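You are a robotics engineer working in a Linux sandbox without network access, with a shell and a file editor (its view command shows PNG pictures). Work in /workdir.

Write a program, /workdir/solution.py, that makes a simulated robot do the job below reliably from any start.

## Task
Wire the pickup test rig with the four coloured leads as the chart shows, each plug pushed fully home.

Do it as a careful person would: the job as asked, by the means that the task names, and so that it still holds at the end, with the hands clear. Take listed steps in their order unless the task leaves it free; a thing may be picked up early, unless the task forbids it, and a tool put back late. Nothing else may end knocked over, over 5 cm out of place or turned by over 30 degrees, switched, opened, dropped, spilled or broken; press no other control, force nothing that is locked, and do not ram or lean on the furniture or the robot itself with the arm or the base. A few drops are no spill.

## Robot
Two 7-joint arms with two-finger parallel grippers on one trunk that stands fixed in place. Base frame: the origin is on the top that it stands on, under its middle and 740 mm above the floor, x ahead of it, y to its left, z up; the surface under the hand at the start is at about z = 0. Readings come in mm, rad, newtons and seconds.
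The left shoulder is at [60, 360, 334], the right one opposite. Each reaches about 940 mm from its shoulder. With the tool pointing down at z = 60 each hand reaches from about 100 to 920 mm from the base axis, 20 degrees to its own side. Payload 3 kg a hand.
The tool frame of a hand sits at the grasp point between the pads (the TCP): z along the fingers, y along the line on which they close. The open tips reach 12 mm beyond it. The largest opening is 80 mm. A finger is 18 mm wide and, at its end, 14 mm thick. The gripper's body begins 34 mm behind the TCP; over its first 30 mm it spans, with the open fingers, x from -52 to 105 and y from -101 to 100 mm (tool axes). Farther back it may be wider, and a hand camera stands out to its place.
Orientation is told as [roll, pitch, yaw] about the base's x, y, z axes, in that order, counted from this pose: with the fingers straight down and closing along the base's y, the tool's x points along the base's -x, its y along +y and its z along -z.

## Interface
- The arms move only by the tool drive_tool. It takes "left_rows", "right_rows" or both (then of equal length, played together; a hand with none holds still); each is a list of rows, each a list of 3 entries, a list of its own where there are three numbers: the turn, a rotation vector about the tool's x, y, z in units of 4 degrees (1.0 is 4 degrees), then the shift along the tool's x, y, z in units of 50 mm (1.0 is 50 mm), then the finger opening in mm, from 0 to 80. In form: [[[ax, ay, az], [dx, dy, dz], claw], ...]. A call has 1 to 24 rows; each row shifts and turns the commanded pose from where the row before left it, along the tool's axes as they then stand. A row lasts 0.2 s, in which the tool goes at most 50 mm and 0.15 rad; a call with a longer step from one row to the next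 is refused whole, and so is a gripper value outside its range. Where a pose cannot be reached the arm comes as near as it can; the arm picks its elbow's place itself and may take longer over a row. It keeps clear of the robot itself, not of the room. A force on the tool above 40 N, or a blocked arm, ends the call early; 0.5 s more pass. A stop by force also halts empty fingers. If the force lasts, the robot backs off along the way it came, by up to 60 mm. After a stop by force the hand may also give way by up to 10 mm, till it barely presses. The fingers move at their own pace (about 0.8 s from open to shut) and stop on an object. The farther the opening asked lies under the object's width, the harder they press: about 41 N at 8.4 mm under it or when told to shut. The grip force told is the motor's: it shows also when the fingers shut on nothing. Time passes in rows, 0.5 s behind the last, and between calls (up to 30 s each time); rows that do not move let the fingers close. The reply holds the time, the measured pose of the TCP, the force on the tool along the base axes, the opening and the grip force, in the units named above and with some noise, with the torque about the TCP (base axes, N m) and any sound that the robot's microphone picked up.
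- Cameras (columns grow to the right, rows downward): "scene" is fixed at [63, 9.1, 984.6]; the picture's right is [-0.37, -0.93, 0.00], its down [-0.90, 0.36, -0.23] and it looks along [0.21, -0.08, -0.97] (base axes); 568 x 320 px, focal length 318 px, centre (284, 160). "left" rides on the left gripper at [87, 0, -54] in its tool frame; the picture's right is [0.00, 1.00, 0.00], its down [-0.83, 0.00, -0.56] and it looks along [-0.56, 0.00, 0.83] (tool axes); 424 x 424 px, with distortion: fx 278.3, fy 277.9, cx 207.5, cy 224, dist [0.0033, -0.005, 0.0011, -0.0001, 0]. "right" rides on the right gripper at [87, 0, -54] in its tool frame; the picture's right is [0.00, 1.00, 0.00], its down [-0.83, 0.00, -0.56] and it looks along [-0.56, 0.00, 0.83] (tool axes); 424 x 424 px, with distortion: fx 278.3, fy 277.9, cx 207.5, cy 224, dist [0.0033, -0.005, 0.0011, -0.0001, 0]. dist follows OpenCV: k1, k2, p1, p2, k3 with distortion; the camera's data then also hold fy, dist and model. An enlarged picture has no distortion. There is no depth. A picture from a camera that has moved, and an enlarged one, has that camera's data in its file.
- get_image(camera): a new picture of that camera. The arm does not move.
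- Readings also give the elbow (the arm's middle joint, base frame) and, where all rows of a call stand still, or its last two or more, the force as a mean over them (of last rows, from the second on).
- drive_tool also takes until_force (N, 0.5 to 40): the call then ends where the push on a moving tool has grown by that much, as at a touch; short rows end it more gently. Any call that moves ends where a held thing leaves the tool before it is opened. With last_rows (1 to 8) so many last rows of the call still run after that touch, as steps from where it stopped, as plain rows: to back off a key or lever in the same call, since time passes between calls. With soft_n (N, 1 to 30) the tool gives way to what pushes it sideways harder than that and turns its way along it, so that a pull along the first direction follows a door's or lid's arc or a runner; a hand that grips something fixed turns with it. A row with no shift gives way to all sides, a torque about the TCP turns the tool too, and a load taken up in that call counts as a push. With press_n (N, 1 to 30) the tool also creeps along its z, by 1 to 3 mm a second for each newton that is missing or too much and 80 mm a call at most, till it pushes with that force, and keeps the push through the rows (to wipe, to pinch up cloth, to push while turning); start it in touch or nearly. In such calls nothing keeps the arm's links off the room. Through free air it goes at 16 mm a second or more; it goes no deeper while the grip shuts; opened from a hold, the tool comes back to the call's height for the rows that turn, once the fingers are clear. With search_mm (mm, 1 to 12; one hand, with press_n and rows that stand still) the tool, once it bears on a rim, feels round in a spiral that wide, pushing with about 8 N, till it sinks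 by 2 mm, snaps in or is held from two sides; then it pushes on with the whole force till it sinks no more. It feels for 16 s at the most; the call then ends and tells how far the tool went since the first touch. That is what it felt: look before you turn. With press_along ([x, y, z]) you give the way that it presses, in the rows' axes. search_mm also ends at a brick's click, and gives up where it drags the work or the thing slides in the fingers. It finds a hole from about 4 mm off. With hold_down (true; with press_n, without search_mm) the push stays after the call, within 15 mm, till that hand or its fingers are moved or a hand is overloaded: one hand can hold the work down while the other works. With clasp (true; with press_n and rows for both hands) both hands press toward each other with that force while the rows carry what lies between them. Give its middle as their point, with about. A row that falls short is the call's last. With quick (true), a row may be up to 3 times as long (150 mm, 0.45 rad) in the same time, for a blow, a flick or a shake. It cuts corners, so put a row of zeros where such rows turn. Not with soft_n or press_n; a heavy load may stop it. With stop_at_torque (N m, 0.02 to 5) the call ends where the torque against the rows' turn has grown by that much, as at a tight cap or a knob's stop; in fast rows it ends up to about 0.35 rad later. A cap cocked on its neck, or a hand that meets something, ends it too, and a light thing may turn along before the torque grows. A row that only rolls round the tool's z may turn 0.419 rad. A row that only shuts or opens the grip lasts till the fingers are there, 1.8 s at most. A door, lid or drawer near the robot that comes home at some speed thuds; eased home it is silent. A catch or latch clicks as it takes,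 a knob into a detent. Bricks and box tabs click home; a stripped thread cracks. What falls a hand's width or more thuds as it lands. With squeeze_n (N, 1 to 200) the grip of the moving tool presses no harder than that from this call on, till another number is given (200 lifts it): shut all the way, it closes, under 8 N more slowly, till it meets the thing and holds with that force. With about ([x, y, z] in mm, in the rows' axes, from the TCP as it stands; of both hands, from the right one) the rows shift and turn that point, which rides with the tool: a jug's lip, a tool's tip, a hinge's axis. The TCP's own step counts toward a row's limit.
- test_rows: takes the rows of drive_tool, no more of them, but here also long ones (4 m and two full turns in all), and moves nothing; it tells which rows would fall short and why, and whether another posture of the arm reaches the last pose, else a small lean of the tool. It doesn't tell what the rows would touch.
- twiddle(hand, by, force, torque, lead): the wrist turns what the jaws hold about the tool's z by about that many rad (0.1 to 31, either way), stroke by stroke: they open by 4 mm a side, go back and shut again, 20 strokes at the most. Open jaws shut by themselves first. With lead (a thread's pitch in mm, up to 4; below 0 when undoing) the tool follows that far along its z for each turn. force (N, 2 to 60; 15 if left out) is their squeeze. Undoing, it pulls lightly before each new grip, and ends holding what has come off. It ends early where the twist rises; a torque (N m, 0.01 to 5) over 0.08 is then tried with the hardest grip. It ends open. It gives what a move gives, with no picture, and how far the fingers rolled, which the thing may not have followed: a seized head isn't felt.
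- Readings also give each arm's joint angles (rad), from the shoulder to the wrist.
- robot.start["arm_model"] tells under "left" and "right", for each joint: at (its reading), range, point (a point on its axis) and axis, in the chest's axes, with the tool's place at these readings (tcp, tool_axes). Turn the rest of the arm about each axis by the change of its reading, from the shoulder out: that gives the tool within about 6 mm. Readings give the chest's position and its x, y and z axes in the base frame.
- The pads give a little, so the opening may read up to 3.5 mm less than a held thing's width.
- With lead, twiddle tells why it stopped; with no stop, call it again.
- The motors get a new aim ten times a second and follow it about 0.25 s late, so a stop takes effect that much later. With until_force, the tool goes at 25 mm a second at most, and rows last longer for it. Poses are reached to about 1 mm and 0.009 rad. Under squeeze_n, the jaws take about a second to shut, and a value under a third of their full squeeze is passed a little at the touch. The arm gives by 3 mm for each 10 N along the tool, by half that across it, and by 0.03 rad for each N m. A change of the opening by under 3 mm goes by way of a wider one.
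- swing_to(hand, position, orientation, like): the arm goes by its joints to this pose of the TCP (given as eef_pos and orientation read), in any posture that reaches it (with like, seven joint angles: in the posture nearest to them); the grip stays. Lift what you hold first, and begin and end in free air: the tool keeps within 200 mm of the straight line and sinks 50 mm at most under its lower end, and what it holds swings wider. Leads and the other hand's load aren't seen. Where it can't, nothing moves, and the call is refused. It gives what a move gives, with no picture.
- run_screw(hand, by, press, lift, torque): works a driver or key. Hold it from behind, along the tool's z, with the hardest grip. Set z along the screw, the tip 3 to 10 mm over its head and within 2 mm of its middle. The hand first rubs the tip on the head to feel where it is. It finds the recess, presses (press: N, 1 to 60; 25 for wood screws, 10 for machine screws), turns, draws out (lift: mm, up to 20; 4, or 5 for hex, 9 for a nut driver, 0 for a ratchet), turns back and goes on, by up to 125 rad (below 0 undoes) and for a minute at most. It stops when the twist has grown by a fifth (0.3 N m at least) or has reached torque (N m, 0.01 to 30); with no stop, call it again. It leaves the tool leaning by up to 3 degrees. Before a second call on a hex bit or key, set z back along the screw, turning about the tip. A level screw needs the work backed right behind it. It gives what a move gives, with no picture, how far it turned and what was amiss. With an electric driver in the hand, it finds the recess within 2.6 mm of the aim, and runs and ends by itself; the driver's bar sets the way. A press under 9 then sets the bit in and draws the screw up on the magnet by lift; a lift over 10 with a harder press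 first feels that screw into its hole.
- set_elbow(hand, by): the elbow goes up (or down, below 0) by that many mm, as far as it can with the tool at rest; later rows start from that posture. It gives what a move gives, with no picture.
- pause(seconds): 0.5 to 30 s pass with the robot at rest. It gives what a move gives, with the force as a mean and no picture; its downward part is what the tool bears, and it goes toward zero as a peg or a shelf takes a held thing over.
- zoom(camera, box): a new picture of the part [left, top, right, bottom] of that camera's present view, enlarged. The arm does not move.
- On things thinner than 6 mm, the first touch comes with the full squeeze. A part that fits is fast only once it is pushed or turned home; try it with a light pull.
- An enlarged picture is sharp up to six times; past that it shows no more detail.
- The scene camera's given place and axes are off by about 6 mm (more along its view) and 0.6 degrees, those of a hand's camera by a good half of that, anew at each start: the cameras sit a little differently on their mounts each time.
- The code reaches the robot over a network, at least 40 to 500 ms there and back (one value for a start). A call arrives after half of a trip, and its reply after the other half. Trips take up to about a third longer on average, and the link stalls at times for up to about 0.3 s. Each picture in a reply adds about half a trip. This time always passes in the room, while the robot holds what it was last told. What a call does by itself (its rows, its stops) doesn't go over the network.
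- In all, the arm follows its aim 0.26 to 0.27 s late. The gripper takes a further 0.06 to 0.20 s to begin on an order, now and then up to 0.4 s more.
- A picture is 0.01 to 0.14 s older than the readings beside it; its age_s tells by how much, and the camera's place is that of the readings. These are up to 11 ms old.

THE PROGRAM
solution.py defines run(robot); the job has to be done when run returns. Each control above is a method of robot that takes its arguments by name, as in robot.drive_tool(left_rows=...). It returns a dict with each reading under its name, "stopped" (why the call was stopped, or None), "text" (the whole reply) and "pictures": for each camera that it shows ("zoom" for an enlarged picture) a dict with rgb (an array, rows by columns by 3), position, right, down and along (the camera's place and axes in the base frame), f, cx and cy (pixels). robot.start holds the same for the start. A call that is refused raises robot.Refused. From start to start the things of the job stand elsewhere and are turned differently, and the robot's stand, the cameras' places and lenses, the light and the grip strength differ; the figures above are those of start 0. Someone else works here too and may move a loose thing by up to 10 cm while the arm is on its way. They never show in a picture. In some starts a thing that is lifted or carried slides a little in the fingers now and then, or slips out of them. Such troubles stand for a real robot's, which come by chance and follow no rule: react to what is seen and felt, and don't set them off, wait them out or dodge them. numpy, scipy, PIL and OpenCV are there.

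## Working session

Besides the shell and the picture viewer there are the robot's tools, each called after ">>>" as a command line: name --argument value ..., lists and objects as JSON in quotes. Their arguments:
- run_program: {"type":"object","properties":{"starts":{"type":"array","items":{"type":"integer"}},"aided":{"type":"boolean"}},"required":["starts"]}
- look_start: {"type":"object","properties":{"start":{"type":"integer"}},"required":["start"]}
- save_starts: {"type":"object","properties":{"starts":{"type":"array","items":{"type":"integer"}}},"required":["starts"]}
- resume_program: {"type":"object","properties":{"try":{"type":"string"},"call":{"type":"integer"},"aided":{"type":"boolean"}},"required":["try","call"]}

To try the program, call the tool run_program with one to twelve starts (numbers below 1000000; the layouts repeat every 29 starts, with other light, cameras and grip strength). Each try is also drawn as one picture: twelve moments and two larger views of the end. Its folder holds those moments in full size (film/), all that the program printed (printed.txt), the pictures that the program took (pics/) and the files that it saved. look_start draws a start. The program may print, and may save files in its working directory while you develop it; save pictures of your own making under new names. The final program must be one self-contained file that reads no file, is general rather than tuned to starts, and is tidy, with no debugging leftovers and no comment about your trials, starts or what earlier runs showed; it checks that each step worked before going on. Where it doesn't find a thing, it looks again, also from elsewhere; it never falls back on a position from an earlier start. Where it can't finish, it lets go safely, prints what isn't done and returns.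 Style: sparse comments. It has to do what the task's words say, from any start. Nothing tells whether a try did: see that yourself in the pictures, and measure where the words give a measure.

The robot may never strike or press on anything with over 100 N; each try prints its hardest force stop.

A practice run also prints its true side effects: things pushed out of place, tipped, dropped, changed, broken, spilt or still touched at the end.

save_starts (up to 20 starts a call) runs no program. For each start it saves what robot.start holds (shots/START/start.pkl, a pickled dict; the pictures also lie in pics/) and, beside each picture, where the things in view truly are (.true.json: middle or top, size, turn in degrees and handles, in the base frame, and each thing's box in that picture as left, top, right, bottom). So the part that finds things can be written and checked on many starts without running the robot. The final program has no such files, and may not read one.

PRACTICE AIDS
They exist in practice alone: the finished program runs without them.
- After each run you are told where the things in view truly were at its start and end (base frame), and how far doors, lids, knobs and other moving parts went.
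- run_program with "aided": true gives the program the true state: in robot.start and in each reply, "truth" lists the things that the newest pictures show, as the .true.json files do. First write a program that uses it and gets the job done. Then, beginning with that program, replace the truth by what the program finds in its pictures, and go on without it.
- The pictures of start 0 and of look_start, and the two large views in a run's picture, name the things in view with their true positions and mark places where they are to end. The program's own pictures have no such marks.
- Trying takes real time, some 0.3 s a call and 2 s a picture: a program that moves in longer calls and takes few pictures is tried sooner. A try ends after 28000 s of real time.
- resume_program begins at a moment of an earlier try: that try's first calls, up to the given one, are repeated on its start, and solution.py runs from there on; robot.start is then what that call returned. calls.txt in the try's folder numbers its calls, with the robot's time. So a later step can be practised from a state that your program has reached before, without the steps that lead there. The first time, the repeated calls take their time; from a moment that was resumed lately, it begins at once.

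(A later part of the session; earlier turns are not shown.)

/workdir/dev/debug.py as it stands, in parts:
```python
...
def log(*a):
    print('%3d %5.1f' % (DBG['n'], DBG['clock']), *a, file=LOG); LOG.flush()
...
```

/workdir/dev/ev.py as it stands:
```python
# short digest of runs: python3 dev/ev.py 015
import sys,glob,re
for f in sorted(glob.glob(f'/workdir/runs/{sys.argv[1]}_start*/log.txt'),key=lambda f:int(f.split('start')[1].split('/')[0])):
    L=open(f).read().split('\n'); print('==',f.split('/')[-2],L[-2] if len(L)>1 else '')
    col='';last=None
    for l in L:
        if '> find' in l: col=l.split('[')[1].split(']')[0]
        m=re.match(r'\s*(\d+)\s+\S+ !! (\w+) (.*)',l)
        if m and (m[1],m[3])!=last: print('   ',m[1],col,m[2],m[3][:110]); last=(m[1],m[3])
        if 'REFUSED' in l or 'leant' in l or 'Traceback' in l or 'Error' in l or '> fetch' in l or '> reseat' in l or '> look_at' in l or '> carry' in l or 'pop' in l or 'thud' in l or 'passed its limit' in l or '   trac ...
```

>>> run_program --starts '[1001,1002,1003,1007,1012,1013,1014,1015,1016,1017,1018,1019]' --aided true

```text
start 1001: the program ran to its end; ended at 1056 s after 568 calls; force stops 0; side effects: none; picture: runs/035_start1001/film.png
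truly, at the start (base frame, mm): red patch lead middle [208.0, 114.0, 3.0]; red jack plug middle [175.0, -18.0, 7.0], turned -179.0 degrees; red jack plug middle [215.0, -22.0, 7.0], turned -29.0 degrees; yellow patch lead middle [363.0, 186.0, 3.0]; yellow jack plug middle [322.0, 63.0, 7.0], turned 161.0 degrees; yellow jack plug middle [359.0, 47.0, 7.0], turned -49.0 degrees; blue patch lead middle [210.0, -279.0, 3.0]; blue jack plug middle [176.0, -148.0, 7.0], turned -5.0 degrees; blue jack plug middle [211.0, -141.0, 7.0], turned -105.0 degrees; white patch lead middle [292.0, -315.0, 6.0]; white jack plug middle [328.0, -182.0, 7.0], turned -12.0 degrees; white jack plug middle [358.0, -202.0, 8.0], turned -18.0 degrees; wiring chart middle [602.0, -122.0, 133.0], turned -92.0 degrees; pickup cover middle [385.0, 355.0, 17.0], turned -90.0 degrees
truly, at the end (base frame, mm): red patch lead middle [358.0, 28.0, 94.0]; red jack plug middle [410.0, -109.0, 51.0], turned 3.0 degrees; red jack plug middle [410.0, 150.0, 51.0], turned 86.0 degrees; yellow patch lead middle [365.0, -24.0, 88.0]; yellow jack plug middle [410.0, 90.0, 51.0], turned 95.0 degrees; yellow jack plug middle [410.0, -151.0, 51.0], turned 145.0 degrees; blue patch lead middle [348.0, -37.0, 137.0]; blue jack plug middle [410.0, -67.0, 51.0], turned 88.0 degrees; blue jack plug middle [410.0, 30.0, 51.0], turned -36.0 degrees; white patch lead middle [358.0, -230.0, 156.0]; white jack plug middle [410.0, -290.0, 51.0], turned -87.0 degrees; white jack plug middle [410.0, -193.0, 51.0], turned -27.0 degrees
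All plugs are home.
{'white': 1, 'yellow': 5}

start 1002: the program ran to its end; ended at 906 s after 572 calls; force stops 0; side effects: none; picture: runs/035_start1002/film.png
truly, at the start (base frame, mm): red patch lead middle [264.0, 74.0, 5.0]; red jack plug middle [176.0, -34.0, 7.0], turned -27.0 degrees; red jack plug middle [214.0, -50.0, 7.0], turned -34.0 degrees; yellow patch lead middle [301.0, 125.0, 4.0]; yellow jack plug middle [319.0, -11.0, 7.0], turned -170.0 degrees; yellow jack plug middle [358.0, 1.0, 7.0], turned -162.0 degrees; blue patch lead middle [217.0, -427.0, 3.0]; blue jack plug middle [213.0, -290.0, 7.0], turned -16.0 degrees; blue jack plug middle [253.0, -294.0, 7.0], turned -28.0 degrees; white patch lead middle [288.0, -323.0, 3.0]; white jack plug middle [321.0, -189.0, 7.0], turned -35.0 degrees; white jack plug middle [355.0, -210.0, 7.0], turned 153.0 degrees; wiring chart middle [626.0, -144.0, 133.0], turned -89.0 degrees
truly, at the end (base frame, mm): red patch lead middle [380.0, -44.0, 93.0]; red jack plug middle [410.0, -159.0, 51.0], turned 67.0 degrees; red jack plug middle [410.0, 100.0, 51.0], turned -81.0 degrees; yellow patch lead middle [385.0, -69.0, 74.0]; yellow jack plug middle [410.0, 40.0, 51.0], turned 99.0 degrees; yellow jack plug middle [410.0, -201.0, 51.0], turned 174.0 degrees; blue patch lead middle [345.0, -98.0, 127.0]; blue jack plug middle [410.0, -20.0, 51.0], turned 116.0 degrees; blue jack plug middle [410.0, -117.0, 51.0], turned 90.0 degrees; white patch lead middle [447.0, -347.0, 86.0]; white jack plug middle [410.0, -243.0, 51.0], turned 86.0 degrees; white jack plug middle [410.0, -340.0, 51.0], turned 90.0 degrees
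All plugs are home.
{'white': 2, 'yellow': 3, 'blue': 1}

start 1003: the program ran to its end; ended at 1151 s after 541 calls; force stops 0; side effects: none; picture: runs/035_start1003/film.png
truly, at the start (base frame, mm): red patch lead middle [190.0, 58.0, 5.0]; red jack plug middle [154.0, -71.0, 8.0], turned 10.0 degrees; red jack plug middle [207.0, -74.0, 7.0], turned -174.0 degrees; yellow patch lead middle [302.0, 127.0, 3.0]; yellow jack plug middle [317.0, -7.0, 7.0], turned -111.0 degrees; yellow jack plug middle [354.0, 0.0, 7.0], turned -126.0 degrees; blue patch lead middle [276.0, -334.0, 3.0]; blue jack plug middle [210.0, -214.0, 7.0], turned 11.0 degrees; blue jack plug middle [248.0, -200.0, 7.0], turned 5.0 degrees; white patch lead middle [358.0, -304.0, 24.0]; white jack plug middle [305.0, -186.0, 7.0], turned -158.0 degrees; white jack plug middle [343.0, -171.0, 7.0], turned -157.0 degrees; wiring chart middle [617.0, -187.0, 133.0], turned -93.0 degrees; pickup cover middle [385.0, 305.0, 17.0], turned -90.0 degrees
truly, at the end (base frame, mm): red patch lead middle [440.0, -54.0, 84.0]; red jack plug middle [410.0, -159.0, 53.0], turned 60.0 degrees; red jack plug middle [410.0, 100.0, 51.0], turned 84.0 degrees; yellow patch lead middle [371.0, -79.0, 96.0]; yellow jack plug middle [410.0, 40.0, 51.0], turned 92.0 degrees; yellow jack plug middle [410.0, -201.0, 51.0], turned 139.0 degrees; blue patch lead middle [344.0, -97.0, 128.0]; blue jack plug middle [410.0, -20.0, 51.0], turned 112.0 degrees; blue jack plug middle [410.0, -117.0, 51.0], turned 86.0 degrees; white patch lead middle [373.0, -324.0, 68.0]; white jack plug middle [410.0, -340.0, 51.0], turned 133.0 degrees; white jack plug middle [410.0, -243.0, 51.0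], turned 94.0 degrees
All plugs are home.
{'white': 2, 'yellow': 1, 7: 1}

start 1007: the program ran to its end; ended at 736 s after 421 calls; force stops 0; side effects: none; picture: runs/035_start1007/film.png
truly, at the start (base frame, mm): red patch lead middle [209.0, 125.0, 3.0]; red jack plug middle [219.0, -12.0, 7.0], turned -160.0 degrees; red jack plug middle [258.0, -3.0, 7.0], turned -10.0 degrees; yellow patch lead middle [326.0, 117.0, 3.0]; yellow jack plug middle [314.0, -19.0, 7.0], turned -170.0 degrees; yellow jack plug middle [354.0, -17.0, 7.0], turned -164.0 degrees; blue patch lead middle [297.0, -320.0, 3.0]; white patch lead middle [348.0, -267.0, 4.0]; white jack plug middle [312.0, -138.0, 7.0], turned -161.0 degrees; white jack plug middle [357.0, -127.0, 7.0], turned -175.0 degrees; wiring chart middle [604.0, -63.0, 133.0], turned -93.0 degrees
truly, at the end (base frame, mm): red patch lead middle [358.0, 31.0, 87.0]; red jack plug middle [410.0, -109.0, 51.0], turned -13.0 degrees; red jack plug middle [410.0, 150.0, 51.0], turned 85.0 degrees; yellow patch lead middle [378.0, -32.0, 83.0]; yellow jack plug middle [410.0, 90.0, 51.0], turned 89.0 degrees; yellow jack plug middle [410.0, -151.0, 51.0], turned 170.0 degrees; blue patch lead middle [346.0, -51.0, 119.0]; blue jack plug middle [410.0, 30.0, 51.0], turned 139.0 degrees; blue jack plug middle [410.0, -67.0, 51.0], turned 93.0 degrees; white patch lead middle [450.0, -280.0, 80.0]; white jack plug middle [410.0, -193.0, 51.0], turned 96.0 degrees; white jack plug middle [410.0, -290.0, 51.0], turned 58.0 degrees
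All plugs are home.
{'white': 1, 'yellow': 1}

start 1012: the program ran to its end; ended at 991 s after 507 calls; force stops 0; side effects: none; picture: runs/035_start1012/film.png
truly, at the start (base frame, mm): red patch lead middle [257.0, 53.0, 3.0]; red jack plug middle [214.0, -77.0, 7.0], turned 177.0 degrees; red jack plug middle [253.0, -83.0, 7.0], turned -120.0 degrees; yellow patch lead middle [285.0, 107.0, 5.0]; yellow jack plug middle [338.0, -20.0, 7.0], turned -155.0 degrees; yellow jack plug middle [357.0, -6.0, 7.0], turned -156.0 degrees; blue patch lead middle [245.0, -342.0, 3.0]; blue jack plug middle [217.0, -207.0, 7.0], turned -5.0 degrees; blue jack plug middle [257.0, -205.0, 7.0], turned -11.0 degrees; white patch lead middle [337.0, -357.0, 3.0]; white jack plug middle [306.0, -224.0, 7.0], turned -3.0 degrees; white jack plug middle [346.0, -221.0, 7.0], turned -3.0 degrees; wiring chart middle [616.0, -95.0, 133.0], turned -95.0 degrees; pickup cover middle [385.0, 305.0, 17.0], turned -90.0 degrees
truly, at the end (base frame, mm): red patch lead middle [367.0, -21.0, 74.0]; red jack plug middle [410.0, -159.0, 51.0], turned 12.0 degrees; red jack plug middle [410.0, 100.0, 51.0], turned 94.0 degrees; yellow patch lead middle [447.0, -111.0, 75.0]; yellow jack plug middle [410.0, 40.0, 51.0], turned -82.0 degrees; yellow jack plug middle [410.0, -201.0, 51.0], turned -34.0 degrees; blue patch lead middle [342.0, -95.0, 115.0]; blue jack plug middle [410.0, -20.0, 51.0], turned 138.0 degrees; blue jack plug middle [410.0, -117.0, 51.0], turned 95.0 degrees; white patch lead middle [341.0, -308.0, 110.0]; white jack plug middle [410.0, -340.0, 51.0], turned 93.0 degrees; white jack plug middle [410.0, -243.0, 51.0], turned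 33.0 degrees
All plugs are home.
{'white': 2, 'yellow': 3}

start 1013: the program ran to its end; ended at 681 s after 392 calls; force stops 0; side effects: none; picture: runs/035_start1013/film.png
truly, at the start (base frame, mm): red patch lead middle [134.0, 105.0, 3.0]; red jack plug middle [192.0, -20.0, 7.0], turned -140.0 degrees; red jack plug middle [225.0, 2.0, 7.0], turned 10.0 degrees; yellow patch lead middle [318.0, 138.0, 3.0]; yellow jack plug middle [327.0, 1.0, 7.0], turned -161.0 degrees; yellow jack plug middle [366.0, 10.0, 7.0], turned -155.0 degrees; blue patch lead middle [271.0, -298.0, 3.0]; blue jack plug middle [188.0, -189.0, 7.0], turned 20.0 degrees; blue jack plug middle [223.0, -170.0, 7.0], turned 14.0 degrees; white patch lead middle [374.0, -375.0, 3.0]; white jack plug middle [307.0, -264.0, 7.0], turned 33.0 degrees; white jack plug middle [339.0, -240.0, 7.0], turned -12.0 degrees; wiring chart middle [609.0, -28.0, 133.0], turned -92.0 degrees
truly, at the end (base frame, mm): red patch lead middle [359.0, 30.0, 86.0]; red jack plug middle [410.0, -109.0, 51.0], turned 1.0 degrees; red jack plug middle [410.0, 150.0, 51.0], turned 89.0 degrees; yellow patch lead middle [373.0, -26.0, 78.0]; yellow jack plug middle [410.0, 90.0, 51.0], turned 97.0 degrees; yellow jack plug middle [410.0, -151.0, 51.0], turned 139.0 degrees; blue patch lead middle [354.0, -27.0, 142.0]; blue jack plug middle [410.0, -67.0, 51.0], turned 90.0 degrees; blue jack plug middle [410.0, 30.0, 51.0], turned -46.0 degrees; white patch lead middle [347.0, -232.0, 144.0]; white jack plug middle [410.0, -193.0, 51.0], turned 133.0 degrees; white jack plug middle [410.0, -290.0, 51.0], turned 91.0 degrees
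All plugs are home.
{'yellow': 1}

start 1014: the program ran to its end; ended at 751 s after 378 calls; force stops 0; side effects: none; picture: runs/035_start1014/film.png
truly, at the start (base frame, mm): red patch lead middle [239.0, 181.0, 3.0]; red jack plug middle [220.0, 46.0, 7.0], turned -173.0 degrees; red jack plug middle [259.0, 46.0, 7.0], turned -23.0 degrees; yellow patch lead middle [350.0, 133.0, 3.0]; yellow jack plug middle [303.0, 8.0, 7.0], turned 164.0 degrees; yellow jack plug middle [341.0, -6.0, 7.0], turned 171.0 degrees; blue patch lead middle [198.0, -187.0, 3.0]; blue jack plug middle [191.0, -50.0, 7.0], turned -14.0 degrees; blue jack plug middle [231.0, -54.0, 7.0], turned -20.0 degrees; white patch lead middle [275.0, -330.0, 3.0]; white jack plug middle [294.0, -194.0, 7.0], turned -24.0 degrees; white jack plug middle [332.0, -206.0, 7.0], turned -24.0 degrees; wiring chart middle [602.0, -140.0, 133.0], turned -96.0 degrees
truly, at the end (base frame, mm): red patch lead middle [364.0, 28.0, 80.0]; red jack plug middle [410.0, -109.0, 51.0], turned 7.0 degrees; red jack plug middle [410.0, 150.0, 51.0], turned 86.0 degrees; yellow patch lead middle [367.0, -18.0, 66.0]; yellow jack plug middle [410.0, -151.0, 51.0], turned 24.0 degrees; yellow jack plug middle [410.0, 90.0, 51.0], turned 82.0 degrees; blue patch lead middle [346.0, -50.0, 105.0]; blue jack plug middle [410.0, 30.0, 51.0], turned 170.0 degrees; blue jack plug middle [410.0, -67.0, 51.0], turned 88.0 degrees; white patch lead middle [345.0, -257.0, 132.0]; white jack plug middle [410.0, -290.0, 51.0], turned 87.0 degrees; white jack plug middle [410.0, -193.0, 51.0], turned 46.0 degrees
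All plugs are home.
{}

start 1015: the program ran to its end; ended at 1322 s after 628 calls; force stops 0; side effects: none; picture: runs/035_start1015/film.png
truly, at the start (base frame, mm): red patch lead middle [102.0, 62.0, 3.0]; red jack plug middle [156.0, -63.0, 7.0], turned -141.0 degrees; red jack plug middle [190.0, -42.0, 7.0], turned 9.0 degrees; yellow patch lead middle [330.0, 149.0, 3.0]; yellow jack plug middle [279.0, 22.0, 7.0], turned 173.0 degrees; yellow jack plug middle [318.0, 12.0, 7.0], turned 179.0 degrees; blue patch lead middle [281.0, -370.0, 5.0]; blue jack plug middle [206.0, -256.0, 7.0], turned 28.0 degrees; blue jack plug middle [238.0, -239.0, 7.0], turned 24.0 degrees; white patch lead middle [283.0, -360.0, 6.0]; white jack plug middle [283.0, -230.0, 8.0], turned 172.0 degrees; white jack plug middle [316.0, -227.0, 7.0], turned 161.0 degrees; wiring chart middle [612.0, -164.0, 133.0], turned -91.0 degrees
truly, at the end (base frame, mm): red patch lead middle [362.0, 12.0, 123.0]; red jack plug middle [410.0, -109.0, 51.0], turned -88.0 degrees; red jack plug middle [410.0, 150.0, 51.0], turned -42.0 degrees; yellow patch lead middle [364.0, -20.0, 72.0]; yellow jack plug middle [410.0, -151.0, 51.0], turned 22.0 degrees; yellow jack plug middle [410.0, 90.0, 51.0], turned 88.0 degrees; blue patch lead middle [463.0, -53.0, 84.0]; blue jack plug middle [410.0, 30.0, 51.0], turned -21.0 degrees; blue jack plug middle [410.0, -67.0, 51.0], turned -93.0 degrees; white patch lead middle [345.0, -250.0, 125.0]; white jack plug middle [410.0, -193.0, 51.0], turned -135.0 degrees; white jack plug middle [410.0, -290.0, 51.0], turned -93.0 degrees
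All plugs are home.
{'white': 4, 1: 2}

start 1016: the program ran to its end; ended at 874 s after 495 calls; force stops 0; side effects: none; picture: runs/035_start1016/film.png
truly, at the start (base frame, mm): red patch lead middle [163.0, 44.0, 3.0]; red jack plug middle [139.0, -91.0, 7.0], turned -175.0 degrees; red jack plug middle [179.0, -92.0, 7.0], turned -24.0 degrees; yellow patch lead middle [348.0, 126.0, 3.0]; yellow jack plug middle [300.0, 1.0, 7.0], turned 164.0 degrees; yellow jack plug middle [337.0, -12.0, 7.0], turned 170.0 degrees; blue patch lead middle [236.0, -269.0, 3.0]; blue jack plug middle [219.0, -133.0, 7.0], turned -10.0 degrees; blue jack plug middle [259.0, -134.0, 7.0], turned -16.0 degrees; white patch lead middle [347.0, -305.0, 3.0]; white jack plug middle [303.0, -178.0, 7.0], turned 14.0 degrees; white jack plug middle [341.0, -166.0, 7.0], turned 13.0 degrees; wiring chart middle [629.0, 18.0, 133.0], turned -91.0 degrees; pickup cover middle [385.0, 355.0, 17.0], turned -90.0 degrees
truly, at the end (base frame, mm): red patch lead middle [362.0, 12.0, 129.0]; red jack plug middle [410.0, -109.0, 51.0], turned -87.0 degrees; red jack plug middle [410.0, 150.0, 51.0], turned -68.0 degrees; yellow patch lead middle [368.0, -25.0, 87.0]; yellow jack plug middle [410.0, 90.0, 51.0], turned 93.0 degrees; yellow jack plug middle [410.0, -151.0, 51.0], turned 116.0 degrees; blue patch lead middle [398.0, -100.0, 102.0]; blue jack plug middle [410.0, 30.0, 51.0], turned 116.0 degrees; blue jack plug middle [410.0, -67.0, 51.0], turned 88.0 degrees; white patch lead middle [343.0, -246.0, 127.0]; white jack plug middle [410.0, -193.0, 51.0], turned 162.0 degrees; white jack plug middle [410.0, -290.0, 51.0], turned 86.0 degrees
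All plugs are home.
{'yellow': 2, 5: 1}

start 1017: the program ran to its end; ended at 1011 s after 523 calls; force stops 0; side effects: none; picture: runs/035_start1017/film.png
truly, at the start (base frame, mm): red patch lead middle [208.0, 126.0, 3.0]; red jack plug middle [175.0, -7.0, 7.0], turned -179.0 degrees; red jack plug middle [214.0, -11.0, 7.0], turned -29.0 degrees; yellow patch lead middle [361.0, 108.0, 3.0]; yellow jack plug middle [324.0, -10.0, 7.0], turned 153.0 degrees; yellow jack plug middle [358.0, -31.0, 7.0], turned -62.0 degrees; blue patch lead middle [266.0, -348.0, 3.0]; blue jack plug middle [204.0, -226.0, 7.0], turned 10.0 degrees; blue jack plug middle [242.0, -213.0, 7.0], turned 4.0 degrees; white patch lead middle [331.0, -311.0, 3.0]; white jack plug middle [310.0, -176.0, 7.0], turned -7.0 degrees; white jack plug middle [350.0, -175.0, 7.0], turned -7.0 degrees; wiring chart middle [597.0, -196.0, 133.0], turned -92.0 degrees
truly, at the end (base frame, mm): red patch lead middle [365.0, 31.0, 77.0]; red jack plug middle [410.0, -109.0, 51.0], turned 1.0 degrees; red jack plug middle [410.0, 150.0, 51.0], turned 87.0 degrees; yellow patch lead middle [373.0, -50.0, 81.0]; yellow jack plug middle [410.0, 90.0, 51.0], turned 89.0 degrees; yellow jack plug middle [410.0, -151.0, 51.0], turned 134.0 degrees; blue patch lead middle [365.0, -24.0, 158.0]; blue jack plug middle [410.0, -67.0, 51.0], turned 91.0 degrees; blue jack plug middle [410.0, 30.0, 51.0], turned -61.0 degrees; white patch lead middle [362.0, -245.0, 156.0]; white jack plug middle [410.0, -290.0, 51.0], turned 91.0 degrees; white jack plug middle [410.0, -193.0, 51.0], turned 74.0 degrees
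All plugs are home.
{'white': 1, 'yellow': 4}

start 1018: the program ran to its end; ended at 759 s after 377 calls; force stops 0; side effects: none; picture: runs/035_start1018/film.png
truly, at the start (base frame, mm): red patch lead middle [269.0, 145.0, 5.0]; red jack plug middle [201.0, 28.0, 7.0], turned -24.0 degrees; red jack plug middle [237.0, 11.0, 7.0], turned -18.0 degrees; yellow patch lead middle [274.0, 163.0, 5.0]; yellow jack plug middle [304.0, 28.0, 7.0], turned -174.0 degrees; yellow jack plug middle [339.0, 46.0, 7.0], turned -158.0 degrees; blue patch lead middle [211.0, -366.0, 3.0]; blue jack plug middle [196.0, -230.0, 7.0], turned -11.0 degrees; blue jack plug middle [236.0, -231.0, 7.0], turned -17.0 degrees; white patch lead middle [351.0, -268.0, 3.0]; white jack plug middle [299.0, -153.0, 7.0], turned 30.0 degrees; white jack plug middle [333.0, -131.0, 7.0], turned 25.0 degrees; wiring chart middle [615.0, -77.0, 133.0], turned -91.0 degrees
truly, at the end (base frame, mm): red patch lead middle [377.0, 23.0, 98.0]; red jack plug middle [410.0, 150.0, 51.0], turned 86.0 degrees; red jack plug middle [410.0, -109.0, 51.0], turned 103.0 degrees; yellow patch lead middle [369.0, -28.0, 89.0]; yellow jack plug middle [410.0, 90.0, 51.0], turned 97.0 degrees; yellow jack plug middle [410.0, -151.0, 51.0], turned 160.0 degrees; blue patch lead middle [416.0, -45.0, 165.0]; blue jack plug middle [410.0, -67.0, 51.0], turned 90.0 degrees; blue jack plug middle [410.0, 30.0, 51.0], turned -69.0 degrees; white patch lead middle [344.0, -265.0, 100.0]; white jack plug middle [410.0, -290.0, 51.0], turned 119.0 degrees; white jack plug middle [410.0, -193.0, 51.0], turned 89.0 degrees
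All plugs are home.
{}

start 1019: the program ran to its end; ended at 681 s after 397 calls; force stops 0; side effects: none; picture: runs/035_start1019/film.png
truly, at the start (base frame, mm): red patch lead middle [244.0, 166.0, 3.0]; red jack plug middle [209.0, 34.0, 7.0], turned -180.0 degrees; red jack plug middle [249.0, 30.0, 7.0], turned -30.0 degrees; yellow patch lead middle [337.0, 142.0, 3.0]; yellow jack plug middle [310.0, 8.0, 7.0], turned -176.0 degrees; yellow jack plug middle [349.0, 6.0, 7.0], turned -170.0 degrees; blue patch lead middle [214.0, -288.0, 3.0]; blue jack plug middle [209.0, -151.0, 7.0], turned -15.0 degrees; blue jack plug middle [249.0, -155.0, 7.0], turned -21.0 degrees; white patch lead middle [298.0, -243.0, 3.0]; white jack plug middle [289.0, -106.0, 7.0], turned -13.0 degrees; white jack plug middle [329.0, -109.0, 7.0], turned -13.0 degrees; wiring chart middle [616.0, -89.0, 133.0], turned -86.0 degrees
truly, at the end (base frame, mm): red patch lead middle [373.0, 21.0, 81.0]; red jack plug middle [410.0, -109.0, 51.0], turned -6.0 degrees; red jack plug middle [410.0, 150.0, 51.0], turned 84.0 degrees; yellow patch lead middle [363.0, -16.0, 97.0]; yellow jack plug middle [410.0, 90.0, 51.0], turned 96.0 degrees; yellow jack plug middle [410.0, -151.0, 51.0], turned 151.0 degrees; blue patch lead middle [371.0, -27.0, 167.0]; blue jack plug middle [410.0, -67.0, 51.0], turned 85.0 degrees; blue jack plug middle [410.0, 30.0, 51.0], turned -7.0 degrees; white patch lead middle [361.0, -269.0, 73.0]; white jack plug middle [410.0, -290.0, 51.0], turned 153.0 degrees; white jack plug middle [410.0, -193.0, 51.0], turned 90.0 degrees
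All plugs are home.
{'yellow': 1}
```

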